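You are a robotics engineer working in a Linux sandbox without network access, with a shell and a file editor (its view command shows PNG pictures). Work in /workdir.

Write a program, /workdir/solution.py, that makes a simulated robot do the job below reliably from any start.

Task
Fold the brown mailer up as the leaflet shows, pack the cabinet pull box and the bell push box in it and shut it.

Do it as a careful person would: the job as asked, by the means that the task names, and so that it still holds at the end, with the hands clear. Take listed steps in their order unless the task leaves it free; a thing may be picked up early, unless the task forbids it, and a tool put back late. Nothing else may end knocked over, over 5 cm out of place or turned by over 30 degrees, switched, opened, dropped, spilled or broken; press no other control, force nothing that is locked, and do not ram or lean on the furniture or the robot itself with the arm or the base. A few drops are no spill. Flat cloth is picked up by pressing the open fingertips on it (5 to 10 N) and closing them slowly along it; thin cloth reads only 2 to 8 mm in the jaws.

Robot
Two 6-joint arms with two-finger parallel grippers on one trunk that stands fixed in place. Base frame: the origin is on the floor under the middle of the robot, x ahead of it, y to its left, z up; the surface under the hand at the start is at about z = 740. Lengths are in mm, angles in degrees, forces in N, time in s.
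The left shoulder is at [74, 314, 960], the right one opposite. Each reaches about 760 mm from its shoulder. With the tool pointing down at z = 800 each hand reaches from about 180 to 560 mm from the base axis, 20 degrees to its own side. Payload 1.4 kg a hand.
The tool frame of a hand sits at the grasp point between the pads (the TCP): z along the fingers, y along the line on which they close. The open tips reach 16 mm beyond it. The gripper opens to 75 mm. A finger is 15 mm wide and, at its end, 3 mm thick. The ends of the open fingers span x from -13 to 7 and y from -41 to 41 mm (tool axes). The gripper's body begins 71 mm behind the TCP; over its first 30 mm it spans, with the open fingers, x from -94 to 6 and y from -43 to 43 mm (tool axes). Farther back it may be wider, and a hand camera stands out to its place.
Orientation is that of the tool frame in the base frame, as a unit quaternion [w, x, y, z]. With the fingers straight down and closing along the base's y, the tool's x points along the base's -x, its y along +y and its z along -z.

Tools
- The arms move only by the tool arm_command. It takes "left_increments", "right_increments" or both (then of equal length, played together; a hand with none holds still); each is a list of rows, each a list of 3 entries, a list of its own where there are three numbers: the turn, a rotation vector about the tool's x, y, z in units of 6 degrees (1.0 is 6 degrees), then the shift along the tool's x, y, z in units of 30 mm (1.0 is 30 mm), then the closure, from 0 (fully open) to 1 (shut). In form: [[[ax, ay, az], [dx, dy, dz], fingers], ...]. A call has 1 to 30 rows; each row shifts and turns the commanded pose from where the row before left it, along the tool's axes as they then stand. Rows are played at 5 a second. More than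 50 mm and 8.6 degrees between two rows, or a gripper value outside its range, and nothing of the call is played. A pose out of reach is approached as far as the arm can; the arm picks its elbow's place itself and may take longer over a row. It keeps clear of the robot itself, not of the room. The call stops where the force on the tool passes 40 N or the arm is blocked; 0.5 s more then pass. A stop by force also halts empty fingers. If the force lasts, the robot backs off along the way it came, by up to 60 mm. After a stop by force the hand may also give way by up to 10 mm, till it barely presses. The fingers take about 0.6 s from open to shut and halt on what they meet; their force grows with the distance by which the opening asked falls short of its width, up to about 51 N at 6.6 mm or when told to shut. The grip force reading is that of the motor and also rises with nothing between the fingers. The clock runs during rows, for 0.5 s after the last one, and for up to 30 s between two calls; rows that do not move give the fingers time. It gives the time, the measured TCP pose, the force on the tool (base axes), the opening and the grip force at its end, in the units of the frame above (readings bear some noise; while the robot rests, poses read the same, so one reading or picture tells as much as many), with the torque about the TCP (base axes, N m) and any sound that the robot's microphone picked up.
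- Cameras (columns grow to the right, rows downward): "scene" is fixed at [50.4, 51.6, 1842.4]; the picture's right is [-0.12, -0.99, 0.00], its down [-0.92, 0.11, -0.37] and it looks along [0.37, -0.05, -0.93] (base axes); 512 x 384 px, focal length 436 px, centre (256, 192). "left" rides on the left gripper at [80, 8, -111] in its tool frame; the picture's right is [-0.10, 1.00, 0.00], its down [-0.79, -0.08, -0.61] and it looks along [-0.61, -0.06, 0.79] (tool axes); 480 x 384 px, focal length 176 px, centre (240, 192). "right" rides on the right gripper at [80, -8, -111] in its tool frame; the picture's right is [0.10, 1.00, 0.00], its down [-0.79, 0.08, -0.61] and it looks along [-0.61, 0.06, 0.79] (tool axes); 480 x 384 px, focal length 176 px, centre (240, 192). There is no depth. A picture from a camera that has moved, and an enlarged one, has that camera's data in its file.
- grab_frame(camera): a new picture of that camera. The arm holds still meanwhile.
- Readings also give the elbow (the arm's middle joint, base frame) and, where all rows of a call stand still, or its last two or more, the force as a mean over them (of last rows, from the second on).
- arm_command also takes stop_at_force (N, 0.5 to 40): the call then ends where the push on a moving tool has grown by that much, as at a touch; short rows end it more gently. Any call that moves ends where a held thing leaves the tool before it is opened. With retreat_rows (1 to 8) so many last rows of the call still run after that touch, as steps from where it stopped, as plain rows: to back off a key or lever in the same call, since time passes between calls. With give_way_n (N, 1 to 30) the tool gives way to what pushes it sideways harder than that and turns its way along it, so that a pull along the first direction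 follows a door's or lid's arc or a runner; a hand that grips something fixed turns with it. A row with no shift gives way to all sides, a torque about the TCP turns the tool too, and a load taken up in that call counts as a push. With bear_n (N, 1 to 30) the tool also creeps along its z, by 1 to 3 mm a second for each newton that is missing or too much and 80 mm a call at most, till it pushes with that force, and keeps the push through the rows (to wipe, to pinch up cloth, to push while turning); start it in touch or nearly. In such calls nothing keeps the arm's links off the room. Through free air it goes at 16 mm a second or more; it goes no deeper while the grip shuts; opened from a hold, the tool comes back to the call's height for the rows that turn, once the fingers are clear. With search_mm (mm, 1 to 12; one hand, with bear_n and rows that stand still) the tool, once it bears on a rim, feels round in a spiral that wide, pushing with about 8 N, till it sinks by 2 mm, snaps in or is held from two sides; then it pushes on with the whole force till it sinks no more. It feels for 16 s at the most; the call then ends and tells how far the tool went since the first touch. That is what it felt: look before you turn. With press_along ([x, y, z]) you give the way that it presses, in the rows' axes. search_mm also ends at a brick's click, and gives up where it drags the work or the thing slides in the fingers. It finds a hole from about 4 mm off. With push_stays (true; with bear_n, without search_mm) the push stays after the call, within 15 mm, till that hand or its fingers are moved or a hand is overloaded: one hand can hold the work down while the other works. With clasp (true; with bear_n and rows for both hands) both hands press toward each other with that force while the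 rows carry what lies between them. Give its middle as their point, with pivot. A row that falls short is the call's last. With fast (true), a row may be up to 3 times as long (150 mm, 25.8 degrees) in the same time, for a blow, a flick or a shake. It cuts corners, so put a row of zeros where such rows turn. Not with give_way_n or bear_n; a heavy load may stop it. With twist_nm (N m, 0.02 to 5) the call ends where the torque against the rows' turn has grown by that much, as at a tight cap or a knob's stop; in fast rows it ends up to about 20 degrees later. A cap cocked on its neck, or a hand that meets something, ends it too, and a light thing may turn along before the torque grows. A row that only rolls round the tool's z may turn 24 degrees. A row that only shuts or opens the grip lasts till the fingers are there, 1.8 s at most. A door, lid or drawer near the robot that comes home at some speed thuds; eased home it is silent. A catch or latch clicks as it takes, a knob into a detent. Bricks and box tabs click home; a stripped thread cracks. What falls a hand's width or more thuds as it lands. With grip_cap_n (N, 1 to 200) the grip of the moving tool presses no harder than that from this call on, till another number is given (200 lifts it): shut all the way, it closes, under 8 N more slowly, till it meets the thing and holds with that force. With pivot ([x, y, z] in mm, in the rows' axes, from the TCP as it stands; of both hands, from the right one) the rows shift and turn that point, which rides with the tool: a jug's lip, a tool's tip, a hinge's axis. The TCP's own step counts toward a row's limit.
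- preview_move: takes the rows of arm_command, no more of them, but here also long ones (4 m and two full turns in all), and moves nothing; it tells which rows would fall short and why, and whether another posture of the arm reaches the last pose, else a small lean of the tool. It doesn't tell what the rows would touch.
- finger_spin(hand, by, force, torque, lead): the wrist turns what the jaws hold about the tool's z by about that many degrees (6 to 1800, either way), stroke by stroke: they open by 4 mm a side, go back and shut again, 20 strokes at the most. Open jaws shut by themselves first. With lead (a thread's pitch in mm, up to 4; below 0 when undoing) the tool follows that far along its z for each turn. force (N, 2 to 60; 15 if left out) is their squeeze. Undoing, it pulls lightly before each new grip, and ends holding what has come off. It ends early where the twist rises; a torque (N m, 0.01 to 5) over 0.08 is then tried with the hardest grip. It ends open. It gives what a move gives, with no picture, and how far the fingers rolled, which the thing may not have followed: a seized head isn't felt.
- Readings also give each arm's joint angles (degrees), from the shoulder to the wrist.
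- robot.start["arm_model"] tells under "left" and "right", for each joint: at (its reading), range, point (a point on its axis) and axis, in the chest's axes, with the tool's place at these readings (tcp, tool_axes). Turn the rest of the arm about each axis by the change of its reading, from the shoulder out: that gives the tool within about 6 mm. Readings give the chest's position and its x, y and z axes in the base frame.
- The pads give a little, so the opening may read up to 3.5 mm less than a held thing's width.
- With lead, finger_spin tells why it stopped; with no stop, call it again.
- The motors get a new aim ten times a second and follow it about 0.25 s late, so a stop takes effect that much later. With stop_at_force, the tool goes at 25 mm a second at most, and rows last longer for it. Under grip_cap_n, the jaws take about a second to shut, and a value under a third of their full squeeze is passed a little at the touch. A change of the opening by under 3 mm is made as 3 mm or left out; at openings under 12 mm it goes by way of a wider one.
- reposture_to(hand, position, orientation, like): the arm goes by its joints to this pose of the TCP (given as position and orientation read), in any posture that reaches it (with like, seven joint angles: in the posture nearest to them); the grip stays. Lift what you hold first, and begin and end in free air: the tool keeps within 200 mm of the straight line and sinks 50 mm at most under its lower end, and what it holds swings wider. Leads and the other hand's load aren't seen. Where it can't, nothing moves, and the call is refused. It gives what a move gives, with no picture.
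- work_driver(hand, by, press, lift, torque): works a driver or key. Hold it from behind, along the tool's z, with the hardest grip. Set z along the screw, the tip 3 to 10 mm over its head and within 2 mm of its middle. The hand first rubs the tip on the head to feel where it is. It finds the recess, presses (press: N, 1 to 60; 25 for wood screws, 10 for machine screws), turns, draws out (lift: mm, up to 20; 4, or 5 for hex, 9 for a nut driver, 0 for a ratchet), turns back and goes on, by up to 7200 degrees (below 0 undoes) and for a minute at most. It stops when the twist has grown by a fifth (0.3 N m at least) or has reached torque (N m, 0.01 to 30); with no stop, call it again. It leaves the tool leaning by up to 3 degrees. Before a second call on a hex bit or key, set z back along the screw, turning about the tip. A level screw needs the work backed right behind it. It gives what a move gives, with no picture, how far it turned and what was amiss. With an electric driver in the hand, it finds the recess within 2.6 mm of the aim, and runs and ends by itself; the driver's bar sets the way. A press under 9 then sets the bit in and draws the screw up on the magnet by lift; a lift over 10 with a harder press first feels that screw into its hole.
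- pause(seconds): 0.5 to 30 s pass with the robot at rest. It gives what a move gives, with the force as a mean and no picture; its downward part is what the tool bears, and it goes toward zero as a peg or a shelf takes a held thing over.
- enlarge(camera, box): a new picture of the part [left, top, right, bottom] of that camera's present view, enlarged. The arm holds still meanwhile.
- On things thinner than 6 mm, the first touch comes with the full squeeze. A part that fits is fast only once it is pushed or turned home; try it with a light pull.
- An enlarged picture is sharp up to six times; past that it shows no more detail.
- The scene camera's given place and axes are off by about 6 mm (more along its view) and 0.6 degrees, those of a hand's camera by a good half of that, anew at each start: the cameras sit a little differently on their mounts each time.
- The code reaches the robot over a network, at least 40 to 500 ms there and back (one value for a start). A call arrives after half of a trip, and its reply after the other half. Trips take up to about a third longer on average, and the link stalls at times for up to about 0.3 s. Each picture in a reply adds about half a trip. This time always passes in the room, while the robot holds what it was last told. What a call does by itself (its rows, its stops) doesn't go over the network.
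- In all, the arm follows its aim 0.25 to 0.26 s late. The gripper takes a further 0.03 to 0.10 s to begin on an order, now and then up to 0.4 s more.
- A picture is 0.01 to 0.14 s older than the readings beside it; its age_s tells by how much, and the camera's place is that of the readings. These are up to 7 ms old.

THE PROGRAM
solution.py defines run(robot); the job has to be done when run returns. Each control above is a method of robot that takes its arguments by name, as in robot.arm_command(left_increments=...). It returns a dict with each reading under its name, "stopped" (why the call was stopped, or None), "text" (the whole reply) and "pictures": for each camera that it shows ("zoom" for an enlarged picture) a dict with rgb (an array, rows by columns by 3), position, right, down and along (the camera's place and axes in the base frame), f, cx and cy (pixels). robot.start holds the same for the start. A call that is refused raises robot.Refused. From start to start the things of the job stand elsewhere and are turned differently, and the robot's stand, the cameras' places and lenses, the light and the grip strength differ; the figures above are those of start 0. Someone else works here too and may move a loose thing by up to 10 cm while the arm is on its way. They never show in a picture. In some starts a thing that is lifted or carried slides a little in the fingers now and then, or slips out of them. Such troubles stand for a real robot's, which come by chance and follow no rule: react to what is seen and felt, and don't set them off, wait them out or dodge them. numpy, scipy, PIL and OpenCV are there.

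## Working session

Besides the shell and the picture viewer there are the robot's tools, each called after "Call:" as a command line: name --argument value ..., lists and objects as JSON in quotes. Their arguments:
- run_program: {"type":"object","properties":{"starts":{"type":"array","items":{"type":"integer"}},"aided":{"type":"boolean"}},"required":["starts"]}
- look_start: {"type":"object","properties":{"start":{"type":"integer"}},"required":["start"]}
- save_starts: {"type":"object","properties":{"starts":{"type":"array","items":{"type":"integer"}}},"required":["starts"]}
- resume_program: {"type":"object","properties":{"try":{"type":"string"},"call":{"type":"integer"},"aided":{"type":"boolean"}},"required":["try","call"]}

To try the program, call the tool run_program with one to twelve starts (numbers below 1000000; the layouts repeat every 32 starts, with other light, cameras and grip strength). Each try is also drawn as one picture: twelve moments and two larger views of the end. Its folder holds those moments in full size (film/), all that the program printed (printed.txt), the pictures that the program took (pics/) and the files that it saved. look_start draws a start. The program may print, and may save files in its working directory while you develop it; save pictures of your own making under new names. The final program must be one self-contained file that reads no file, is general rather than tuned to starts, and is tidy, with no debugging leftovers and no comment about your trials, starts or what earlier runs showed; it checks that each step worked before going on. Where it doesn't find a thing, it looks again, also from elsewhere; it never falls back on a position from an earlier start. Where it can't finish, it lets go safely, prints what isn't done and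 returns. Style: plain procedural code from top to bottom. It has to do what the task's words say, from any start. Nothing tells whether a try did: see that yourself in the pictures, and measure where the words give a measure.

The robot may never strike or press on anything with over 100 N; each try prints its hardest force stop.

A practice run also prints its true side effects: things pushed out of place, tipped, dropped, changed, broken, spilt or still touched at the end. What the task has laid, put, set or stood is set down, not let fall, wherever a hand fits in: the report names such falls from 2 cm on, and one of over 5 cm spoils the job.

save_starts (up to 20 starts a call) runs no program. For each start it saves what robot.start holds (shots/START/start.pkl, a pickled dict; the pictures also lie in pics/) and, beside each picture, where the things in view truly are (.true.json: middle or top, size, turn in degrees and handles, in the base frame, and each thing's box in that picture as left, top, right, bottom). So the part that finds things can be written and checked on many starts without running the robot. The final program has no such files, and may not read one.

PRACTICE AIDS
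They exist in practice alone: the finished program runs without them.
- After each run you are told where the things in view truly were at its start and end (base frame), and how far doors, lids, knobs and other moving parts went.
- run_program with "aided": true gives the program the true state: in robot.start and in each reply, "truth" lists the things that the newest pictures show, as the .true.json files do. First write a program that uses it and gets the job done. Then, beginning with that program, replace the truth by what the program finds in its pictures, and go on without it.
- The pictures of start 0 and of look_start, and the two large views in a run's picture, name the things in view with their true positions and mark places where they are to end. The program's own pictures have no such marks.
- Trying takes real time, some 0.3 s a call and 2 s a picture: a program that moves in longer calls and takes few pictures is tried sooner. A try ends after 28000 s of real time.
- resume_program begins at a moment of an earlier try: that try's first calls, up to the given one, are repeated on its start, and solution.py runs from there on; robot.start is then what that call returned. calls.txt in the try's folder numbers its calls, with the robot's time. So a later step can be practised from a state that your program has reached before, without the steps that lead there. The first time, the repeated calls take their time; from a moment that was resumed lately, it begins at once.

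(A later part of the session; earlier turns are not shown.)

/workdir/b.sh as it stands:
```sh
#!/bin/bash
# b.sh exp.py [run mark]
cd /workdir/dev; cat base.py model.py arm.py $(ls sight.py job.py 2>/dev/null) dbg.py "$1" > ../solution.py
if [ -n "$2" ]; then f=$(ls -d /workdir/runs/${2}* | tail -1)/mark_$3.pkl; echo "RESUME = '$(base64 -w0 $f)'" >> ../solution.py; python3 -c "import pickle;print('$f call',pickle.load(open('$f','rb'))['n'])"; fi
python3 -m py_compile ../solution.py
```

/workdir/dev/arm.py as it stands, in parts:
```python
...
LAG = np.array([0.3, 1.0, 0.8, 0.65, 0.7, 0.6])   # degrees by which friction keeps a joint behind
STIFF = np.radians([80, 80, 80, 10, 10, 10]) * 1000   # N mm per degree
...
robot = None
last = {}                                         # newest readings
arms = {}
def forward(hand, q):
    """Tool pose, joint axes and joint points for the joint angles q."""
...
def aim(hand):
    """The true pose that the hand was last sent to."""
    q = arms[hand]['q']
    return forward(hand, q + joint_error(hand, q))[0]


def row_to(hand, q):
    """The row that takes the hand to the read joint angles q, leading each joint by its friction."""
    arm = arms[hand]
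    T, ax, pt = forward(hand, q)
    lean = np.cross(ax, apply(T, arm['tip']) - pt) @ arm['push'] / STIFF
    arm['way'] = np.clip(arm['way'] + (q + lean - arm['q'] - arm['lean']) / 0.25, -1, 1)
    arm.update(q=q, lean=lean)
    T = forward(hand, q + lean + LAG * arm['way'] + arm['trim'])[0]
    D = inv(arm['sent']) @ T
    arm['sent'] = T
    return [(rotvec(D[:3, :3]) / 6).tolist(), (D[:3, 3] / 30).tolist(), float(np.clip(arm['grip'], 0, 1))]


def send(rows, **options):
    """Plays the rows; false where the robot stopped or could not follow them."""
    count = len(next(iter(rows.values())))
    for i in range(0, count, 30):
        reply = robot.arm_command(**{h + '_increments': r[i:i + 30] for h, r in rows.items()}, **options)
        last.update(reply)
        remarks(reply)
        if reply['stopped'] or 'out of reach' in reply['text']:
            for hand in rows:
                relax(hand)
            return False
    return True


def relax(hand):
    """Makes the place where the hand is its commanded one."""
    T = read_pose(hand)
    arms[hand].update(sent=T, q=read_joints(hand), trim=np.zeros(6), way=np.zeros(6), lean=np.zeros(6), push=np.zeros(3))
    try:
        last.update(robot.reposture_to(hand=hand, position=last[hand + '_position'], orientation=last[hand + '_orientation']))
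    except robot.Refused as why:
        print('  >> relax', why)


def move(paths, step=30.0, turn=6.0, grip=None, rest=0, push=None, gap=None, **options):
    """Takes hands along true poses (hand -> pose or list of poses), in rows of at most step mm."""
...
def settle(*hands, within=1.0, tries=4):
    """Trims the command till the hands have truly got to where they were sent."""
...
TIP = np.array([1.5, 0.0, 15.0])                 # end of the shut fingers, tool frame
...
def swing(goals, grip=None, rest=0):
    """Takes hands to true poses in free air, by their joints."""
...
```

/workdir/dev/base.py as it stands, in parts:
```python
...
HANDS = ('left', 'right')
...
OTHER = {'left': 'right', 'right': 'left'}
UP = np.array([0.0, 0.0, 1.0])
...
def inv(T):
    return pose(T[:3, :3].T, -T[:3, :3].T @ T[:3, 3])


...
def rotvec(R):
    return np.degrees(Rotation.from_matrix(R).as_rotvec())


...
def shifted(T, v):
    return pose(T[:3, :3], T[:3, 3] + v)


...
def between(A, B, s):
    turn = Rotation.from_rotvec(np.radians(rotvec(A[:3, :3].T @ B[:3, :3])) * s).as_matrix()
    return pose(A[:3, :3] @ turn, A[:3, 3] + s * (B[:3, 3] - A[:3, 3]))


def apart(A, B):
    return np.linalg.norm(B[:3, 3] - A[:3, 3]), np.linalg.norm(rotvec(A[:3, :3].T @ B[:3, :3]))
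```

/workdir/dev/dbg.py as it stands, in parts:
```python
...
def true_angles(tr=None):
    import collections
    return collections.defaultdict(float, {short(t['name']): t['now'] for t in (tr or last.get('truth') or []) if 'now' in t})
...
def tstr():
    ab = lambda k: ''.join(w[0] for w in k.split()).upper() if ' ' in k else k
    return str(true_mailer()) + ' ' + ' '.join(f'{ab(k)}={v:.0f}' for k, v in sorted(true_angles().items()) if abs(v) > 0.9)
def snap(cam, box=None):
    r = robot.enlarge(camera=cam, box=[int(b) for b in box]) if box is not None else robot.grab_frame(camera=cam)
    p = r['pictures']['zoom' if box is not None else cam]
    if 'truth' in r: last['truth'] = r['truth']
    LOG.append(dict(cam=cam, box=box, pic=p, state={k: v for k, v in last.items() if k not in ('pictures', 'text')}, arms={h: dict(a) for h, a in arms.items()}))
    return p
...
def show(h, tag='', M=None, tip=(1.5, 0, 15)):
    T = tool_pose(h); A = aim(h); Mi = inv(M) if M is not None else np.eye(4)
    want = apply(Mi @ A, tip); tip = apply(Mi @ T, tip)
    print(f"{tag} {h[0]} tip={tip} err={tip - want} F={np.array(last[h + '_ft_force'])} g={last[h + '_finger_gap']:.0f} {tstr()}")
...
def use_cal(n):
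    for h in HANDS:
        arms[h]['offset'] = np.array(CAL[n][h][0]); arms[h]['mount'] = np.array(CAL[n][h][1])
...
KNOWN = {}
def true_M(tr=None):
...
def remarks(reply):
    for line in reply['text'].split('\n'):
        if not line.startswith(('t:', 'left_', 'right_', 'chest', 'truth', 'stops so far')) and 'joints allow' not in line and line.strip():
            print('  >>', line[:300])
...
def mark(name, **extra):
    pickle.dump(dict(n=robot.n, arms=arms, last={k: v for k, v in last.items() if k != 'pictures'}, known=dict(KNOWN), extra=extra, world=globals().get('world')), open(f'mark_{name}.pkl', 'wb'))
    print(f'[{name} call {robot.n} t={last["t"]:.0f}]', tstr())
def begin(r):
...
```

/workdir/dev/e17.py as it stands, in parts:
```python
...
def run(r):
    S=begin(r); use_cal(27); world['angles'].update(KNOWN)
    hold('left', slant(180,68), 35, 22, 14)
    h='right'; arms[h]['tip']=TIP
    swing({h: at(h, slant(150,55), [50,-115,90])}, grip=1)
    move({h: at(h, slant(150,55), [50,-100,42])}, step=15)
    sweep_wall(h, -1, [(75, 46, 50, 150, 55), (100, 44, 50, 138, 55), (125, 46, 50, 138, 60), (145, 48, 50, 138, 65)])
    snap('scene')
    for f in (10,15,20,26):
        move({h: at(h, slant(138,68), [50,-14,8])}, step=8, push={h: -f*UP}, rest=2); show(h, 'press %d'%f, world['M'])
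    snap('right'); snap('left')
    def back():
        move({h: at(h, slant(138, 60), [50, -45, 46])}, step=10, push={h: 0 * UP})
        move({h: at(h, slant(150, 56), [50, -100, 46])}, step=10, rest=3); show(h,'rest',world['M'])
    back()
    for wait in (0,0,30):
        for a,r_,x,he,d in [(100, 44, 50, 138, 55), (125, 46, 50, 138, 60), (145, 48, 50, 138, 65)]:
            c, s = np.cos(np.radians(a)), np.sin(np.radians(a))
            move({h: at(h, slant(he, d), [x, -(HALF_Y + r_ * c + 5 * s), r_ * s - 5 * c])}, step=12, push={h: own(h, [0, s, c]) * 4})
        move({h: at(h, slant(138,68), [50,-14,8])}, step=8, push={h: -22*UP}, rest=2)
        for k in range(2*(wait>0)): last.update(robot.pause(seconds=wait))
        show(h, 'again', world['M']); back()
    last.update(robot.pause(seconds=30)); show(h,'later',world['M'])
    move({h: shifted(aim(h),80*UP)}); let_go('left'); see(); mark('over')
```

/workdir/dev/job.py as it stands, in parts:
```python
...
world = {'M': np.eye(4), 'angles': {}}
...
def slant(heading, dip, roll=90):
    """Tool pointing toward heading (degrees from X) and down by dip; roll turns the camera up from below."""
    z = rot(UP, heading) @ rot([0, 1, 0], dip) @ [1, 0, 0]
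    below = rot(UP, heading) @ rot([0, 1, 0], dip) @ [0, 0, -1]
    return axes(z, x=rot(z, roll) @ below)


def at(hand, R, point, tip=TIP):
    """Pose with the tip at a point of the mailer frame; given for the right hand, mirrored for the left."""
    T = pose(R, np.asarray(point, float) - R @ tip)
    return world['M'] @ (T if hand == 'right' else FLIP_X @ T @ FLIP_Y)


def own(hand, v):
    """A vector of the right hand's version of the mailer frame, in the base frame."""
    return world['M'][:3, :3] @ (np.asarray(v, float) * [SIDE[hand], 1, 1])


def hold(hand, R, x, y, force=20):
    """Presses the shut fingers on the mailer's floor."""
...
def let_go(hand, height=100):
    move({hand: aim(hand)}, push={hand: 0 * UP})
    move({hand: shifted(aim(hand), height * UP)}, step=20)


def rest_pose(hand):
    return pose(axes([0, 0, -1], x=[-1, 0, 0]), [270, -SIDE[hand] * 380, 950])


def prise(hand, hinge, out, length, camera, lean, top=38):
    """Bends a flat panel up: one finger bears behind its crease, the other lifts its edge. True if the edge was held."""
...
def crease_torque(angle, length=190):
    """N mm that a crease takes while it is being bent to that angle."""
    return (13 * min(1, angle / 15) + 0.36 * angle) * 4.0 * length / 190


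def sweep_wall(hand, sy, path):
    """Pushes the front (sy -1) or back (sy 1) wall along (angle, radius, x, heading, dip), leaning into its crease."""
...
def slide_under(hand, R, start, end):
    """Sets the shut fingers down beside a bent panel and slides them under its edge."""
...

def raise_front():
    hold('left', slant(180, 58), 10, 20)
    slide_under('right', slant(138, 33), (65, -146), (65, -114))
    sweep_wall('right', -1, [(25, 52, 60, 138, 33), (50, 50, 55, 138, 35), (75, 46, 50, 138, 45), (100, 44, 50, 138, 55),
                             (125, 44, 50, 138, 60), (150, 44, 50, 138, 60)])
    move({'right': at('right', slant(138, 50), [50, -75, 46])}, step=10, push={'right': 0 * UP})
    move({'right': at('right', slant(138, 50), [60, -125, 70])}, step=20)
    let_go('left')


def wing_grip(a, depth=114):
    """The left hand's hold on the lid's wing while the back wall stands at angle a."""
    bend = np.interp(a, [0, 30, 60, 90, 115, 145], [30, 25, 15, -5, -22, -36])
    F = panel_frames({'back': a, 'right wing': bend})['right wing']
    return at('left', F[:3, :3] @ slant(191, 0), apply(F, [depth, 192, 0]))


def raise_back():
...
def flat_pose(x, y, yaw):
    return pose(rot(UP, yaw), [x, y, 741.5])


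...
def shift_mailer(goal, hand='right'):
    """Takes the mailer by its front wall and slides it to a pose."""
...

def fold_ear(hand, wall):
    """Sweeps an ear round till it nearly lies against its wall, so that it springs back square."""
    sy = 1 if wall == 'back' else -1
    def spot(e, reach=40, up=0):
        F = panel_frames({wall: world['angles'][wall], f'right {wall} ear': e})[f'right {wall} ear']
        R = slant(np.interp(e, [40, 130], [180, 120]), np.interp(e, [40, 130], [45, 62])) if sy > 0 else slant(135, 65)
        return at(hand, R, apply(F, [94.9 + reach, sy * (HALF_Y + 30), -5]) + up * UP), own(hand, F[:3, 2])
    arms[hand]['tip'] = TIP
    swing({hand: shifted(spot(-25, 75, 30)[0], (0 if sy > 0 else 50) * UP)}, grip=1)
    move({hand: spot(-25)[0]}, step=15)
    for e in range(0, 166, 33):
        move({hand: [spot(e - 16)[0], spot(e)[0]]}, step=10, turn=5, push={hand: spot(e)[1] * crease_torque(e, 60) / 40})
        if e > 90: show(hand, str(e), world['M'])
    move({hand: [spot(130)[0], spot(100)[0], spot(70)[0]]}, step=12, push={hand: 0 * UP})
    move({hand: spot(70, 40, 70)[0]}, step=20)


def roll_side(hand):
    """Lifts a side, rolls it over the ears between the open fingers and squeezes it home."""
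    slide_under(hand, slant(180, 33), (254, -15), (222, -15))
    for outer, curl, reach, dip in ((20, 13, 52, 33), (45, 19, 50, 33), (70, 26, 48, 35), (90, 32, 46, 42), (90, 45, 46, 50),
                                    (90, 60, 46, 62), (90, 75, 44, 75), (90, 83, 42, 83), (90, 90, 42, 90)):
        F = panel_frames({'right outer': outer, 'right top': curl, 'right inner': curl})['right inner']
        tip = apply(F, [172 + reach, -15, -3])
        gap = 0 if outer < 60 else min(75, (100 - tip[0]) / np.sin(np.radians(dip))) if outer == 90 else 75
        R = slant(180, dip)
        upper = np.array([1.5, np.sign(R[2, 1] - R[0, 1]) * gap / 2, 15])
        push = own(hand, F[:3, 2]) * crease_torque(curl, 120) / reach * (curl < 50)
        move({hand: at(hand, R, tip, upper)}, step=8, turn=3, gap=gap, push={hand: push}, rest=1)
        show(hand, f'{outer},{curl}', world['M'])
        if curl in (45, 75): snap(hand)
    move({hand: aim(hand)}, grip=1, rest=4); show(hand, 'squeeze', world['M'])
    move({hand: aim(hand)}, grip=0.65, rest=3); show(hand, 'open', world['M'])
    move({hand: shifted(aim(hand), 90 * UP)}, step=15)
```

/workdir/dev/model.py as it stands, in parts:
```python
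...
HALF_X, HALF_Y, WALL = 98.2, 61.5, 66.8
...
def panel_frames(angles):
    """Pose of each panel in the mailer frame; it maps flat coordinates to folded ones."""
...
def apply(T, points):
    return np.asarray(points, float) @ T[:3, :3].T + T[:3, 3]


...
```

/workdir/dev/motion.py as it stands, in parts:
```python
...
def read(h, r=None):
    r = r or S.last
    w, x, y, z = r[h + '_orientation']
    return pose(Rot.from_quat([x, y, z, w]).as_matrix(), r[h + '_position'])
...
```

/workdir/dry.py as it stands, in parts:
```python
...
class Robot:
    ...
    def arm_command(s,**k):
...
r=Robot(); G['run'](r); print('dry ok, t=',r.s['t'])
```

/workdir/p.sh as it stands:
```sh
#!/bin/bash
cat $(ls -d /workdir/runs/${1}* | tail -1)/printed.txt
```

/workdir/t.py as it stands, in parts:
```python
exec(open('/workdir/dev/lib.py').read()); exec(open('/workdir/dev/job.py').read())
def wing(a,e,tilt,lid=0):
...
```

```bash
cd /workdir; sed -i 's/slant(150,55)/slant(160,60)/g; s/(75, 46, 50, 150, 55)/(75, 46, 50, 160, 60)/; s/slant(150, 56)/slant(160, 60)/' dev/e17.py; ./b.sh e17.py 031 square; python3 dry.py 27 | cut -c1-200 | grep -v "tip=" | head -30
```

```text
/workdir/runs/031_start27/mark_square.pkl call 149
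  !! call 6 arms,plate,jl,jr [124.  16.  54.  42.]  
  !! call 16 arms,plate,jl,jr [106.  17.  54.  43.]  Traceback (most recent call last):
  File "/workdir/dry.py", line 46, in <module>
    r=Robot(); G['run'](r); print('dry ok, t=',r.s['t'])
               ~~~~~~~~^^^
  File "/workdir/solution.py", line 748, in run
    move({h: at(h, slant(he, d), [x, -(HALF_Y + r_ * c + 5 * s), r_ * s - 5 * c])}, step=12, push={h: own(h, [0, s, c]) * 4})
    ~~~~^^^^^^^^^^^^^^^^^^^^^^^^^^^^^^^^^^^^^^^^^^^^^^^^^^^^^^^^^^^^^^^^^^^^^^^^^^^^^^^^^^^^^^^^^^^^^^^^^^^^^^^^^^^^^^^^^^^^^
  File "/workdir/solution.py", line 313, in move
    return send(rows, **options)
  File "/workdir/solution.py", line 268, in send
    reply = robot.arm_command(**{h + '_increments': r[i:i + 30] for h, r in rows.items()}, **options)
  File "/workdir/solution.py", line 712, in f
    return getattr(s.r, k)(*a, **kw)
           ~~~~~~~~~~~~~~~^^^^^^^^^^
  File "/workdir/dry.py", line 34, in arm_command
    assert np.linalg.norm(a)*6<=8.6 and np.linalg.norm(d)*30<=50 and 0<=f<=1,(a,d,f)
           ^^^^^^^^^^^^^^^^^^^^^^^^^^^^^^^^^^^^^^^^^^^^^^^^^^^^^^^^^^^^^^^^^
AssertionError: ([-0.30166738150479283, -1.099363358114876, 0.9674424211509395], [-0.8395180602179039, 0.1837514028291404, 0.06831063072467032], 1.0)
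```

Call:
resume_program --try "031_start27" --call 149 --aided true

```text
start 27: the program crashed; ended at 305 s after 20 calls; force stops 0; side effects: return mailer is still touched; return mailer lid is still touched; picture: runs/032_start27/film.png
truly, at the start (base frame, mm): brown mailer middle [400.0, 18.0, 741.0], turned -85.0 degrees; cabinet pull box middle [483.0, 303.0, 750.0], turned 154.0 degrees; brown mailer inside top [404.0, 18.0, 743.0], turned -85.0 degrees; bell push box middle [556.0, -218.0, 750.0], turned -144.0 degrees; brown mailer left inner wall middle [384.0, 223.0, 741.0], turned to 0.0 degrees (shut 90.0, open 0.0); brown mailer right inner wall middle [417.0, -186.0, 741.0], turned to 0.0 degrees (shut 90.0, open 0.0); brown mailer left wall top middle [387.0, 186.0, 741.0], turned to 0.0 degrees (shut 90.0, open 0.0); brown mailer right wall top middle [414.0, -150.0, 741.0], turned to 0.0 degrees (shut 90.0, open 0.0); leaflet middle [755.0, -404.0, 873.0], turned -91.0 degrees; brown mailer left outer wall middle [390.0, 150.0, 741.0], turned to 0.0 degrees (shut 90.0, open 0.0); brown mailer right front ear middle [317.0, -112.0, 741.0], turned to -0.0 degrees (shut 90.0, open 0.0)
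truly, at the end (base frame, mm): brown mailer middle [408.0, 10.0, 741.0], turned -90.0 degrees; cabinet pull box middle [403.0, 520.0, 750.0], turned -180.0 degrees; brown mailer inside top [412.0, 10.0, 743.0], turned -90.0 degrees; bell push box middle [556.0, -218.0, 750.0], turned -144.0 degrees; brown mailer right front ear middle [333.0, -108.0, 775.0], turned to -34.3 degrees (shut 90.0, open 0.0); brown mailer back wall middle [494.0, 9.0, 765.0], turned to 44.1 degrees (shut 90.0, open 0.0); brown mailer front wall middle [350.0, 10.0, 775.0], turned to 94.6 degrees (shut 90.0, open 0.0); brown mailer left outer wall middle [409.0, 142.0, 742.0], turned to 0.1 degrees (shut 90.0, open 0.0); brown mailer left back ear middle [494.0, 132.0, 764.0], turned to -1.2 degrees (shut 90.0, open 0.0); brown mailer left front ear middle [331.0, 125.0, 775.0], turned to -43.5 degrees (shut 90.0, open 0.0); brown mailer left wall top middle [409.0, 178.0, 742.0], turned to 0.0 degrees (shut 90.0, open 0.0); brown mailer right outer wall middle [408.0, -122.0, 742.0], turned to 0.1 degrees (shut 90.0, open 0.0); brown mailer lid middle [562.0, 9.0, 829.0], turned to -1.2 degrees (shut 90.0, open 0.0); brown mailer right wall top middle [407.0, -159.0, 742.0], turned to 0.0 degrees (shut 90.0, open 0.0); brown mailer left lid wing middle [564.0, 121.0, 829.0], turned to -1.5 degrees (shut 90.0, open 0.0); brown mailer left inner wall middle [410.0, 215.0, 742.0], turned to 0.0 degrees (shut 90.0, open 0.0)
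truly, parts that move: brown mailer left inner wall turns from 90 (shut) to 0 (open) degrees: 0 at the start, 0 to 0 on the way, 0 at the end; brown mailer right inner wall turns from 90 (shut) to 0 (open) degrees: 0 at the start, 0 to 0 on the way, -0 at the end; brown mailer left wall top turns from 90 (shut) to 0 (open) degrees: 0 at the start, 0 to 0 on the way, 0 at the end; brown mailer right wall top turns from 90 (shut) to 0 (open) degrees: 0 at the start, 0 to 0 on the way, 0 at the end; brown mailer left outer wall turns from 90 (shut) to 0 (open) degrees: 0 at the start, 0 to 0.6 on the way, 0.1 at the end; brown mailer right front ear turns from 90 (shut) to 0 (open) degrees: -0 at the start, -78.9 to -0 on the way, -34.3 at the end; brown mailer left lid wing turns from 90 (shut) to 0 (open) degrees: -1.3 at the start, -1.5 to -1.3 on the way, -1.5 at the end; brown mailer left back ear turns from 90 (shut) to 0 (open) degrees: -1.2 at the start, -1.2 to -1.2 on the way, -1.2 at the end
75 r tip=[ 47.5 -63.2  46.6] err=[-2.5 15.   3.5] F=[-6.1 -0.9  2. ] g=0 408,10,741,-90,0 back=44 front=105 LBE=-1 LFE=-1 LW=-2 lid=-1 RFE=-1
100 r tip=[ 50.9 -45.8  48.1] err=[ 0.9 13.   3.9] F=[ 2.   1.  -2.3] g=0 408,10,741,-90,0 back=44 front=116 LBE=-1 LFE=-1 LW=-2 lid=-1 RBE=-1 RFE=-1
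125 r tip=[ 51.9 -30.3  38.5] err=[ 1.9  8.9 -2. ] F=[-8.  -0.5  1.9] g=0 408,10,741,-90,0 back=44 front=134 LBE=-1 LFE=-1 lid=-1 RBE=-1 RFE=-1
145 r tip=[ 52.  -25.2  33.4] err=[ 2.  -0.2  1.7] F=[-9.3 -2.9  9.5] g=0 408,10,741,-90,0 back=44 front=142 LBE=-1 LFE=-12 lid=-1 RBE=-1 RFE=-12
press 10 r tip=[ 49.9 -19.   16.3] err=[-0.1 -5.   8.3] F=[-6.2 -5.5 21.3] g=0 408,10,741,-90,0 back=44 front=161 LBE=-1 LFE=-77 lid=-1 RBE=-1 RFE=-77
press 15 r tip=[ 51.  -21.   14.4] err=[ 1.  -7.   6.4] F=[-3.9 -3.5 27.6] g=0 408,10,741,-90,0 back=44 front=162 LBE=-1 LFE=-79 lid=-1 RBE=-1 RFE=-79
press 20 r tip=[ 53.7 -25.4   9. ] err=[  3.7 -11.4   1. ] F=[-2.5 -2.9 29.7] g=0 408,10,741,-90,0 back=44 front=162 LBE=-1 LFE=-79 lid=-1 RBE=-1 RFE=-79
press 26 r tip=[ 54.5 -26.2   7.9] err=[  4.5 -12.2  -0.1] F=[-2.  -2.1 33.1] g=0 408,10,741,-90,0 back=44 front=162 LBE=-1 LFE=-79 lid=-1 RBE=-1 RFE=-79
rest r tip=[  52.8 -101.5   42. ] err=[ 2.8 -1.5 -4. ] F=[ 2.8  1.4 -2.4] g=0 408,10,741,-90,0 back=44 front=95 LBE=-1 LFE=-44 LW=-2 lid=-1 RFE=-34
Traceback (most recent call last):
  File "solution.py", line 748, in run
    move({h: at(h, slant(he, d), [x, -(HALF_Y + r_ * c + 5 * s), r_ * s - 5 * c])}, step=12, push={h: own(h, [0, s, c]) * 4})
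    ~~~~^^^^^^^^^^^^^^^^^^^^^^^^^^^^^^^^^^^^^^^^^^^^^^^^^^^^^^^^^^^^^^^^^^^^^^^^^^^^^^^^^^^^^^^^^^^^^^^^^^^^^^^^^^^^^^^^^^^^^
  File "solution.py", line 313, in move
    return send(rows, **options)
  File "solution.py", line 268, in send
    reply = robot.arm_command(**{h + '_increments': r[i:i + 30] for h, r in rows.items()}, **options)
  File "solution.py", line 712, in f
    return getattr(s.r, k)(*a, **kw)
           ~~~~~~~~~~~~~~~^^^^^^^^^^
Refused: row 1 steps farther than a row can; nothing moved
```

```bash
cd /workdir
./p.sh 030 | cut -c1-200; ./p.sh 029 | cut -c1-200 | head -40; cat dry.py; cat dev/lib.py; cat dev/check.py
```

```text
in l tip=[-116.6  193.4   12.1] err=[-6.2  1.4 -1.4] F=[ 4.   7.4 -0.6] g=28 418,107,741,-59,0 front=73 LFE=-2 LW=18 RFE=-2
pinch l tip=[-112.6  192.8   10.9] err=[-2.2  0.8 -2.5] F=[5.1 6.4 0.5] g=2 418,106,741,-59,0 front=73 LFE=-1 LW=28 RFE=-1
15 l tip=[-113.4  184.7   38.7] err=[-2.5  0.4 -7.1] F=[ 6.1  5.2 -4.2] g=2 418,106,741,-58,0 back=10 front=73 LFE=-1 LW=26 lid=5 RFE=-1
31 l tip=[-114.1  170.    68.1] err=[-2.6  2.5 -8.7] F=[ 5.8  2.9 -4.1] g=2 418,106,741,-58,0 back=23 front=73 LFE=-1 LW=24 lid=8 RFE=-1
47 l tip=[-114.9  147.7   94.7] err=[-2.4  3.7 -6.9] F=[ 5.6  3.1 -2.4] g=2 418,106,741,-58,0 back=38 front=73 LFE=-1 LW=20 lid=8 RFE=-1
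63 l tip=[-115.1  120.5  114.1] err=[-1.8  5.1 -4.9] F=[4.1 5.3 0.3] g=2 418,106,741,-58,0 back=53 front=73 LW=14 lid=10 RFE=-1
79 l tip=[-115.7   90.5  126.9] err=[-1.7  5.2 -1.4] F=[3.7 2.3 0.3] g=2 418,106,741,-58,0 back=69 front=73 LW=3 lid=10 RFE=-1
95 l tip=[-115.3   60.2  131.4] err=[-1.6  6.1  1.1] F=[1.5 0.9 1.9] g=2 418,106,741,-58,0 back=84 front=73 LW=-7 lid=9 RFE=-1 RW=-4
alone l tip=[-118.3   58.6  128.1] err=[-4.6  4.6 -2.2] F=[ 0.  -0.5  9.8] g=2 417,106,743,-59,1 back=84 LW=-8 lid=10 RFE=-1
110 l tip=[-113.5   26.4  126.6] err=[-0.9  1.4  1.1] F=[-0.2  1.3  2.9] g=2 410,102,741,-63,0 LFE=-1 LW=-13 lid=8 RFE=-1
125 l tip=[-111.5  -11.3  114.5] err=[-0.3 -7.8  0.7] F=[0.3 3.3 4.7] g=2 411,98,741,-62,0 LFE=-1 LW=-22 lid=2 RFE=-1
137 l tip=[-108.9  -34.3   99. ] err=[  1.  -10.1  -0.5] F=[-0.5  1.6  6. ] g=2 414,96,741,-62,0 LFE=-1 LW=-28 RFE=-1
148 l tip=[-105.   -46.6   87.3] err=[ 3.8 -5.8  4.8] F=[0.9 3.3 5.2] g=2 417,92,742,-63,0 front=72 LBE=-5 LFE=-1 LW=-32 lid=9 RFE=-1
back l tip=[-113.6   90.4  129.5] err=[0.3 3.1 1.5] F=[ 0.7 -0.9 -0.3] g=2 431,106,742,-56,0 back=79 LBE=-1 RFE=-1
see 431,106,741,-56,0 back=70 front=72 LBE=-1 LFE=-1 LW=-1 RFE=-1
[back call 137 t=252] 431,106,741,-56,0 back=70 front=72 LBE=-1 LFE=-1 LW=-1 RFE=-1
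see 400,18,741,-85,0 
  carry (1, 0) 44.5
  drag 29 {'left': array([-120.,   92.]), 'right': array([ 60., -95.])} -19
   end l tip=[421.  260.5 742.3] err=[ 1.8 -0.4  0.3] F=[ 4.5 -4.3  6.8] g=0 419,106,741,-61,0 
   end r tip=[371.5  16.3 745.9] err=[6.8 9.2 3.9] F=[-5.3 -5.   5.9] g=0 419,106,741,-61,0 
see 418,105,742,-61,0 
  drag 5 {'left': array([-120.,   92.]), 'right': array([120., -92.])} -30
   end l tip=[426.5 258.6 742.1] err=[ 7.4 -2.3  0.1] F=[ 6.2 -3.4  4.5] g=0 414,107,741,-59,0 
   end r tip=[395.5 -43.6 744.2] err=[-5.3 -2.6  2.2] F=[-5.4 -5.9 11.5] g=0 414,107,741,-59,0 
see 415,107,742,-58,0 
[placed call 38 t=65] 415,107,742,-58,0 
  prise 65.0 53.2 414,108,742,-58,0 LW=47
  prise 70.0 26.9 415,107,742,-59,0 front=11
  prise 66.1 61.3 416,107,741,-59,0 front=59
see 416,108,742,-59,0 front=25 LW=18
[prised call 82 t=154] 416,108,742,-59,0 front=25 LW=18
under r tip=[  63.9 -133.1    0.9] err=[ -1.1 -19.1  -0.1] F=[ -9.5 -12.   10.7] g=0 417,107,741,-59,0 front=20 RFE=-2
25 r tip=[  63.8 -122.4   19.4] err=[  3.8 -11.6   1.9] F=[ -5.8 -10.1   0.1] g=0 417,107,741,-59,0 front=38
50 r tip=[ 59.6 -94.   40.7] err=[4.6 3.4 5.6] F=[-2.8 -4.4 -2.6] g=0 417,107,741,-59,0 front=69 RFE=5
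75 r tip=[ 57.4 -67.1  47.8] err=[ 7.4 11.1  4.7] F=[-1.6 -2.8 -4.6] g=0 417,107,741,-59,0 front=94 RFE=1
100 r tip=[ 47.1 -40.   59.4] err=[-2.9 18.7 15.2] F=[-7.2 -3.7  2.5] g=0 417,107,741,-59,0 front=115 RFE=1
125 r tip=[ 48.  -22.5  48.9] err=[-2.  17.9 10. ] F=[-8.7 -3.3  3.7] g=0 417,107,741,-59,0 front=133
150 r tip=[ 48.2 -15.8  41.6] err=[-1.8 10.1 15.3] F=[-8.1 -6.8  9.6] g=0 417,107,741,-59,0 front=141 LFE=-10 RFE=-10
see 418,107,742,-59,0 front=73 LFE=-2 LW=18 RFE=-2
[front call 104 t=191] 418,107,742,-59,0 front=73 LFE=-2 LW=18 RFE=-2
under l tip=[-128.5  201.     4. ] err=[-0.5  3.   3. ] F=[ 1.6  3.6 -0.3] g=0 418,107,741,-59,0 front=73 LFE=-2 LW=24 RFE=-2
15 l tip=[-121.9  189.3   21.7] err=[ 0.1 -3.9 -8.4] F=[ 3.7  3.8 -4.2] g=0 418,107,741,-59,0 back=4 front=73 LFE=-2 LW=35 RFE=-2
35 l tip=[-104.7  175.    59.6] err=[ -4.7   4.1 -10.9] F=[ 4.9  4.7 -4.8] g=0 418,107,741,-59,0 back=12 front=73 LFE=-1 LW=67 lid=7 RFE=-1
60 l tip=[-76.1 123.6  94.7] err=[ 1.9 -2.2 -6.7] F=[ 5.1  3.3 -1.5] g=0 418,107,741,-59,0 front=73 LFE=-1 LW=37 RFE=-1
85 l tip=[-67.1  69.1  99.4] err=[ 0.9 -6.5 -4.8] F=[ 3.2  1.2 -2.3] g=0 418,107,741,-59,0 front=73 LW=37 RFE=-1
105 l tip=[-66.2  29.4  83.4] err=[ -0.2 -13.6  -4.8] F=[ 2.8  1.9 -2.3] g=0 418,107,741,-59,0 front=73 LFE=-1 RFE=-1
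120 l tip=[-72.5  12.3  48.2] err=[ -6.5 -22.6  -8. ] F=[-0.1  2.1  2.1] g=0 418,107,741,-59,0 front=73 LFE=-1 RFE=-1
135 l tip=[-75.1   2.2  29. ] err=[ -9.1 -24.6 -12.7] F=[0.4 1.6 2.6] g=0 418,107,741,-59,0 front=73 LFE=-1 RFE=-1
150 l tip=[-79.1  -0.7  11.4] err=[-13.1 -21.4 -17.9] F=[0.7 1.5 2. ] g=0 418,107,741,-59,0 front=73 LFE=-1 RFE=-1
see 418,107,742,-59,0 front=73 LFE=-1 LW=37 RFE=-1
[back call 130 t=237] 418,107,742,-59,0 front=73 LFE=-1 LW=37 RFE=-1
# kinematic dry run of solution.py: dry.py START
import sys,pickle,runpy,numpy as np,os,json,glob
from scipy.spatial.transform import Rotation as R
st=pickle.load(open(f'/workdir/shots/{sys.argv[1]}/start.pkl','rb'))
st['truth']=json.load(open(f'/workdir/shots/{sys.argv[1]}/pics/000_scene.true.json'))['things']
os.makedirs('/tmp/dry',exist_ok=True); os.chdir('/tmp/dry')
G=runpy.run_path('/workdir/solution.py'); g=G['run'].__globals__
exec(open('/workdir/dev/check.py').read(),g)
class Robot:
    class Refused(Exception): pass
    start=st
    def __init__(s):
        s.s={k:v for k,v in st.items() if k not in('pictures','arm_model')}; s.T={}; s.n=0
        for h in('left','right'):
            w,x,y,z=st[h+'_orientation']; s.T[h]=g['pose'](R.from_quat([x,y,z,w]).as_matrix(),st[h+'_position'])
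    def arm_command(s,**k):
        worst=[999,999,999,999]; n=max(len(k.get(h+'_increments') or []) for h in g['HANDS'])
        if not hasattr(s,'q'): s.q={h:g['read_joints'](h) for h in g['HANDS']}; s.gap={h:75 for h in g['HANDS']}
        TT=dict(s.T)
        for i in range(n):
            for h in g['HANDS']:
                if k.get(h+'_increments'):
                    a,d,f=k[h+'_increments'][i]; TT[h]=TT[h]@g['twist'](np.r_[np.array(d)*30,np.array(a)*6]); s.q[h]=g['inverse'](h,TT[h],s.q[h],False)[0]; s.gap[h]=75*(1-f)
            if i%2==0 or i==n-1:
                B={h:g['arm_balls'](h,s.q[h],s.gap[h]) for h in g['HANDS']}
                worst=np.minimum(worst,[g['gap_between'](B['left'],B['right']),min(map(g['gap_plate'],B.values())),g['margin']('left',s.q['left']),g['margin']('right',s.q['right'])])
        s.n+=1
        if worst[0]<25 or worst[1]<20 or min(worst[2:])<4: print('  !! call',s.n,'arms,plate,jl,jr',np.round(worst),s.q['left'].round() if worst[2]<4 else '',s.q['right'].round() if worst[3]<4 else '')
        for h in('left','right'):
            rows=k.get(h+'_increments')
            if not rows: continue
            assert len(rows)<=30
            for a,d,f in rows:
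                assert np.linalg.norm(a)*6<=8.6 and np.linalg.norm(d)*30<=50 and 0<=f<=1,(a,d,f)
                s.T[h]=s.T[h]@g['twist'](np.r_[np.array(d)*30,np.array(a)*6])
            q=g['arms'][h]['q']; T=g['forward'](h,q)[0]
            x,y,z,w=R.from_matrix(T[:3,:3]).as_quat(); s.s[h+'_orientation']=[w,x,y,z]; s.s[h+'_position']=list(T[:3,3]); s.s[h+'_joint angles']=list(np.insert(q,2,0)); s.s[h+'_finger_gap']=75*(1-f); n=len(rows)
        s.s['t']=round(s.s['t']+n*.2+.7,1); return dict(s.s,pictures={},stopped=None,text='')
    def resume(s,S):
        s.s=dict(S['last']); s.T={h:S['arms'][h]['sent'] for h in g['HANDS']}; s.q={h:S['arms'][h]['q'] for h in g['HANDS']}; s.gap={h:75*(1-S['arms'][h]['grip']) for h in g['HANDS']}
    def reposture_to(s,**k): return dict(s.s)
    def preview_move(s,**k): return dict(text="")
    def pause(s,seconds): s.s['t']+=seconds; return dict(s.s)
    def grab_frame(s,camera): return dict(pictures=st['pictures'])
    def enlarge(s,camera,box): return dict(pictures={'zoom':st['pictures'][camera]})
r=Robot(); G['run'](r); print('dry ok, t=',r.s['t'])
import glob,sys,os
for _f in ('base','model','arm','dbg'): exec(open(f'/workdir/dev/{_f}.py').read())
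def load(n=''):
    return pickle.load(open(sorted(glob.glob(f'/workdir/runs/{n}*'))[-1]+'/log.pkl','rb'))
exec(open('/workdir/dev/check.py').read())
class _R: pass
_r=_R(); _r.start=pickle.load(open('/workdir/shots/27/start.pkl','rb')); connect(_r)
def Mat(x,y,yaw): return pose(rot(UP,yaw),[x,y,741.5])
def ok(h,T,gap=75):
    q,m=posture(h,T); B=arm_balls(h,q,gap)
    return m,gap_plate(B),(B[len(FING)*2:,2]-B[len(FING)*2:,3]).min()-740
# clearance model (offline)
def _finger():
    P=[]
    for z in (15,10,3,-5,-15,-25,-35,-45,-55,-66):
        x0=np.interp(-z,[-15,35,52,70],[-4,-50,-94,-94]); t=np.interp(-z,[-15,12,55,70],[2.5,6.5,22,22])
        for x in np.linspace(x0,7,max(2,int((7-x0)/9))):
            P+= [(x,0,z),(x,t,z)]
    return np.array(P,float)
FING=_finger()
BODY=np.array([(x,y,-81,10) for x in np.linspace(-84,-4,6) for y in np.linspace(-33,33,5)]+[(-44,0,z,29) for z in (-112,-125,-140)]+[(-44,0,-166,34)]
   +[(x,0,-118,14) for x in (-5,15,35,55)]+[(86,y,-118,21) for y in (-8,8)],float)
def hand_balls(T,gap):
    F=np.vstack([(FING+[0,gap/2,0])*[1,s,1] for s in (1,-1)])
    return np.c_[apply(T,np.vstack([F,BODY[:,:3]])),np.r_[np.zeros(len(F)),BODY[:,3]]]
def arm_balls(h,q,gap):
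    T,ax,pt=forward(h,q); w=apply(T,[-44.3,0,-166])
    L=[(pt[1],pt[2],40),(pt[2],pt[3],38),(pt[3],w,33),(w,pt[4]+unit(pt[4]-w)*10,30)]
    return np.vstack([hand_balls(T,gap)]+[np.c_[np.linspace(a,b,int(np.linalg.norm(b-a)/25)+2),np.full(int(np.linalg.norm(b-a)/25)+2,r)] for a,b,r in L])
def gap_between(A,B):
    from scipy.spatial.distance import cdist
    return (cdist(A[:,:3],B[:,:3])-A[:,3:]-B[:,3]).min()
def gap_plate(A):
    A=A[A[:,0]<400]; A=A[np.hypot(A[:,0]-70,np.abs(A[:,1])-300)>110]
    if not len(A): return 200
    d=np.maximum(np.abs(A[:,:3]-[32,0,886])-[133,425,7],0)
    return (np.linalg.norm(d,axis=1)-A[:,3]).min()
def gap_panels(A,M,ang):
    out={}
    for n,F in panel_frames(ang).items():
        p=apply(inv(M@F),A[:,:3]); o=PANELS[n][3]; a=o; b=np.roll(o,-1,0)
        t=np.clip(((p[:,None,:2]-a)*(b-a)).sum(-1)/((b-a)**2).sum(-1),0,1)
        d=np.linalg.norm(p[:,None,:2]-a-t[...,None]*(b-a),axis=-1).min(1)*~inside(o,p[:,:2])
        out[n]=(np.hypot(d,np.maximum(np.abs(p[:,2])-1.5,0))-A[:,3]).min()
    return out
def margin(h,q):
    lo,hi=arms[h]['range'].T
    return min((q-lo).min(),(hi-q).min(),q[2]-25)
```

```bash
cd /workdir; python3 - <<'E'
import re
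s=open('dev/arm.py').read()
a=s.index("def row_to"); b=s.index("def relax")
s=s[:a]+'''def row_to(hand, q):
    """Command that takes the hand to the read joint angles q, leading each joint by its friction."""
    arm = arms[hand]
    T, ax, pt = forward(hand, q)
    lean = np.cross(ax, apply(T, arm['tip']) - pt) @ arm['push'] / STIFF
    arm['way'] = np.clip(arm['way'] + (q + lean - arm['q'] - arm['lean']) / 0.25, -1, 1)
    arm.update(q=q, lean=lean)
    return forward(hand, q + lean + LAG * arm['way'] + arm['trim'])[0], float(np.clip(arm['grip'], 0, 1))


def send(commands, **options):
    """Plays the commands as rows; false where the robot stopped or could not follow them."""
    rows = {hand: [] for hand in commands}
    for step in zip(*commands.values()):
        gaps = np.array([apart(arms[hand]['sent'], T) for hand, (T, _) in zip(commands, step)]).max(0)
        n = 1 + int(max(gaps[0] / 48, gaps[1] / 8.3))
        for hand, (T, grip) in zip(commands, step):
            for left in range(n, 0, -1):
                D = inv(arms[hand]['sent']) @ between(arms[hand]['sent'], T, 1 / left)
                arms[hand]['sent'] = arms[hand]['sent'] @ D
                rows[hand].append([(rotvec(D[:3, :3]) / 6).tolist(), (D[:3, 3] / 30).tolist(), grip])
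            arms[hand]['sent'] = T
    for i in range(0, len(next(iter(rows.values()))), 30):
        reply = robot.arm_command(**{h + '_increments': r[i:i + 30] for h, r in rows.items()}, **options)
        last.update(reply)
        remarks(reply)
        if reply['stopped'] or 'out of reach' in reply['text']:
            for hand in rows:
                relax(hand)
            return False
    return True


'''+s[b:]
open('dev/arm.py','w').write(s)

s=open('dev/job.py').read()
a=s.index("def raise_front"); b=s.index("def wing_grip")
s=s[:a]+'''def raise_front():
    hold('left', slant(180, 58), 10, 25)
    slide_under('right', slant(138, 33), (65, -146), (65, -114))
    sweep_wall('right', -1, [(25, 52, 60, 138, 33), (45, 48, 55, 138, 35), (65, 44, 50, 138, 45), (90, 40, 50, 138, 55),
                             (115, 42, 50, 138, 60), (140, 46, 50, 138, 65)])
    move({'right': at('right', slant(138, 68), [50, -17, 21])}, step=6, push={'right': -12 * UP}, rest=8)
    show('right', 'pressed', world['M'])
    move({'right': at('right', slant(138, 60), [50, -45, 46])}, step=10, push={'right': 0 * UP})
    move({'right': [at('right', slant(138, 55), p) for p in ([50, -85, 46], [60, -110, 90])]}, step=15)
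    let_go('left')


'''+s[b:]
a=s.index("def fold_ear")
s=s[:a]+'''def fold_ear(hand, wall):
    """Sweeps an ear round till it lies against its wall, so that it springs back square."""
    sy = 1 if wall == 'back' else -1
    def spot(e, reach=40, up=0, give=0):
        F = panel_frames({wall: world['angles'][wall] - give, f'right {wall} ear': e})[f'right {wall} ear']
        R = slant(np.interp(e, [40, 130], [180, 120]), np.interp(e, [40, 130], [45, 62])) if sy > 0 else \\
            slant(np.interp(e, [-20, 40], [160, 135]), 65)
        return at(hand, R, apply(F, [94.9 + reach, sy * (HALF_Y + 30), -5]) + up * UP), own(hand, F[:3, 2])
    first = min(0, world['angles'].get(f'{hand} {wall} ear', 0)) - 25
    arms[hand]['tip'] = TIP
    swing({hand: shifted(spot(first, 75 if sy > 0 else 45, 30)[0], (0 if sy > 0 else 50) * UP)}, grip=1)
    move({hand: spot(first)[0]}, step=15)
    for e in range(0, 166, 33):
        move({hand: [spot(e - 16)[0], spot(e)[0]]}, step=10, turn=5, push={hand: spot(e)[1] * crease_torque(e, 60) / 40})
    move({hand: spot(175, give=8)[0]}, step=5, rest=10)
    show(hand, wall + ' ear', world['M'])
    move({hand: [spot(130)[0], spot(100)[0], spot(70)[0]]}, step=12, push={hand: 0 * UP})
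    move({hand: spot(70, 40, 70)[0]}, step=20)


def straighten_front(hand):
    R = slant(160, 62)
    swing({hand: at(hand, R, [35, -100, 95])}, grip=1)
    move({hand: at(hand, R, [35, -92, 48])}, step=15)
    move({hand: at(hand, R, [35, -66, 48])}, step=6, push={hand: own(hand, [0, 1.5, 0])}, rest=3)
    show(hand, 'straight', world['M'])
    move({hand: [at(hand, R, p) for p in ([35, -85, 50], [45, -90, 100])]}, step=15, push={hand: 0 * UP})


def hold_back_ear(hand):
    """Takes a back ear between the fingers and presses it down, which stands the back wall upright."""
    wall, ear = world['angles']['back'], world['angles'][hand + ' back ear']
    def grip(wall, ear, up=0):
        F = panel_frames({'back': wall, 'right back ear': ear})['right back ear']
        R = F[:3, :3] @ panel_frames({'back': 90, 'right back ear': 90})['right back ear'][:3, :3].T
        return at(hand, R @ slant(90, 42, 0), apply(F, [94.9 + 38, HALF_Y + 30, 0]) + up * UP)
    arms[hand]['tip'] = TIP
    swing({hand: grip(wall, ear, 70)}, grip=0.5)
    move({hand: grip(wall, ear)}, step=15, rest=1)
    settle(hand)
    move({hand: aim(hand)}, grip=1, rest=4, grip_cap_n=200); show(hand, 'pinch', world['M'])
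    move({hand: aim(hand)}, push={hand: -5 * UP})
    move({hand: grip(91, 90)}, step=4, turn=3, push={hand: -15 * UP}, rest=2); show(hand, 'upright', world['M'])


def roll_side(hand):
    """Lifts a side, rolls it over the ears between the open fingers and squeezes it home."""
    slide_under(hand, slant(180, 33), (254, -15), (222, -15))
    for outer, top, inner, reach, dip in ((20, 6, 25, 52, 33), (45, 10, 36, 50, 33), (70, 10, 42, 48, 35), (88, 12, 55, 46, 42),
                                          (90, 12, 80, 46, 50), (90, 12, 105, 46, 62), (90, 18, 125, 44, 75),
                                          (90, 45, 115, 42, 83), (90, 90, 90, 42, 90)):
        F = panel_frames({'right outer': outer, 'right top': top, 'right inner': inner})['right inner']
        tip = apply(F, [172 + reach, -15, -3])
        gap = 0 if outer < 60 else min(75, (101 - tip[0]) / np.sin(np.radians(dip))) if outer == 90 else 75
        R = slant(180, dip)
        upper = np.array([1.5, np.sign(R[2, 1] - R[0, 1]) * gap / 2, 15])
        push = own(hand, F[:3, 2]) * crease_torque(inner, 120) / reach * (inner < 110)
        move({hand: at(hand, R, tip, upper)}, step=8, turn=3, gap=gap, push={hand: push}, rest=1)
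        show(hand, f'{outer},{top},{inner}', world['M'])
        if inner in (105, 115): snap(hand)
    move({hand: aim(hand)}, grip=1, rest=4, grip_cap_n=200); show(hand, 'squeeze', world['M']); snap(hand)
    mark('squeezed')
    move({hand: aim(hand)}, grip=0.65, rest=3); show(hand, 'open', world['M'])
    move({hand: shifted(aim(hand), 90 * UP)}, step=15)
'''
open('dev/job.py','w').write(s)
E
cat > dev/e18.py <<'E'
def see(dry=None, **ang):
    swing({h:rest_pose(h) for h in HANDS}); snap('scene'); print('see',tstr())
    if not robot.dry: world['M']=true_M(); world['angles'].update(KNOWN)
    else:
        if dry is not None: world['M']=dry
        world['angles'].update({k.replace('_',' '):v for k,v in ang.items()})
def note():
    KNOWN.update(true_angles()); 
    if not robot.dry: world['angles'].update(KNOWN)
def run(r):
    S=begin(r); use_cal(27); C=flat_pose(410,10,-90); world['angles'].update(KNOWN)
    if STAGE<1:
        raise_front(); see(front=88,left_front_ear=-25,right_front_ear=-25); mark('front')
    if STAGE<2:
        raise_back(); see(flat_pose(431,106,-56),back=70); shift_mailer(C); see(C); mark('square')
    if STAGE<3:
        for h in ('right','left'):
            hold(OTHER[h],slant(180,72),15,-20,14)
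            fold_ear(h,'back'); fold_ear(h,'front')
            if h=='left': straighten_front(h)
            note(); swing({h:rest_pose(h)}); let_go(OTHER[h]); see(left_back_ear=85,back=55)
        mark('ears')
    h='right'
    if STAGE<4:
        for k in range(3):
            if prise(h,(172,0),(1,0),63.8,(0,-1),18,45) or robot.dry: break
        note(); mark('prised')
    hold_back_ear('left'); mark('held'); roll_side(h); swing({h:rest_pose(h)})
    move({'left':aim('left')},push={'left':0*UP}); move({'left':aim('left')},grip=0.5,rest=2); let_go('left'); see(); mark('side')
STAGE=0
E
./b.sh e18.py 029 prised; python3 dry.py 27 | cut -c1-200 | grep -v "tip=" | head -40
```

```text
/workdir/runs/029_start27/mark_prised.pkl call 82
see 416,108,742,-59,0 front=25 LW=18
[front call 102 t=192] 416,108,742,-59,0 front=25 LW=18
  !! call 40 arms,plate,jl,jr [331.  54.   4.  27.] [  -2.    1.  154.    9.   40. -114.] 
  !! call 41 arms,plate,jl,jr [333.  26.   4.  27.] [   5.   -2.  164.   -4.   48. -112.] 
  !! call 42 arms,plate,jl,jr [319.  41.   4.  27.] [-17.  23. 138. -27.  21. -30.] 
see 416,108,742,-59,0 front=25 LW=18
see 416,108,742,-59,0 front=25 LW=18
[square call 139 t=269] 416,108,742,-59,0 front=25 LW=18
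see 416,108,742,-59,0 front=25 LW=18
see 416,108,742,-59,0 front=25 LW=18
[ears call 205 t=398] 416,108,742,-59,0 front=25 LW=18
  prise 0.0 0.0 416,108,742,-59,0 front=25 LW=18
[prised call 215 t=418] 416,108,742,-59,0 front=25 LW=18
[held call 220 t=429] 416,108,742,-59,0 front=25 LW=18
[squeezed call 236 t=457] 416,108,742,-59,0 front=25 LW=18
see 416,108,742,-59,0 front=25 LW=18
[side call 245 t=472] 416,108,742,-59,0 front=25 LW=18
dry ok, t= 472.5
```

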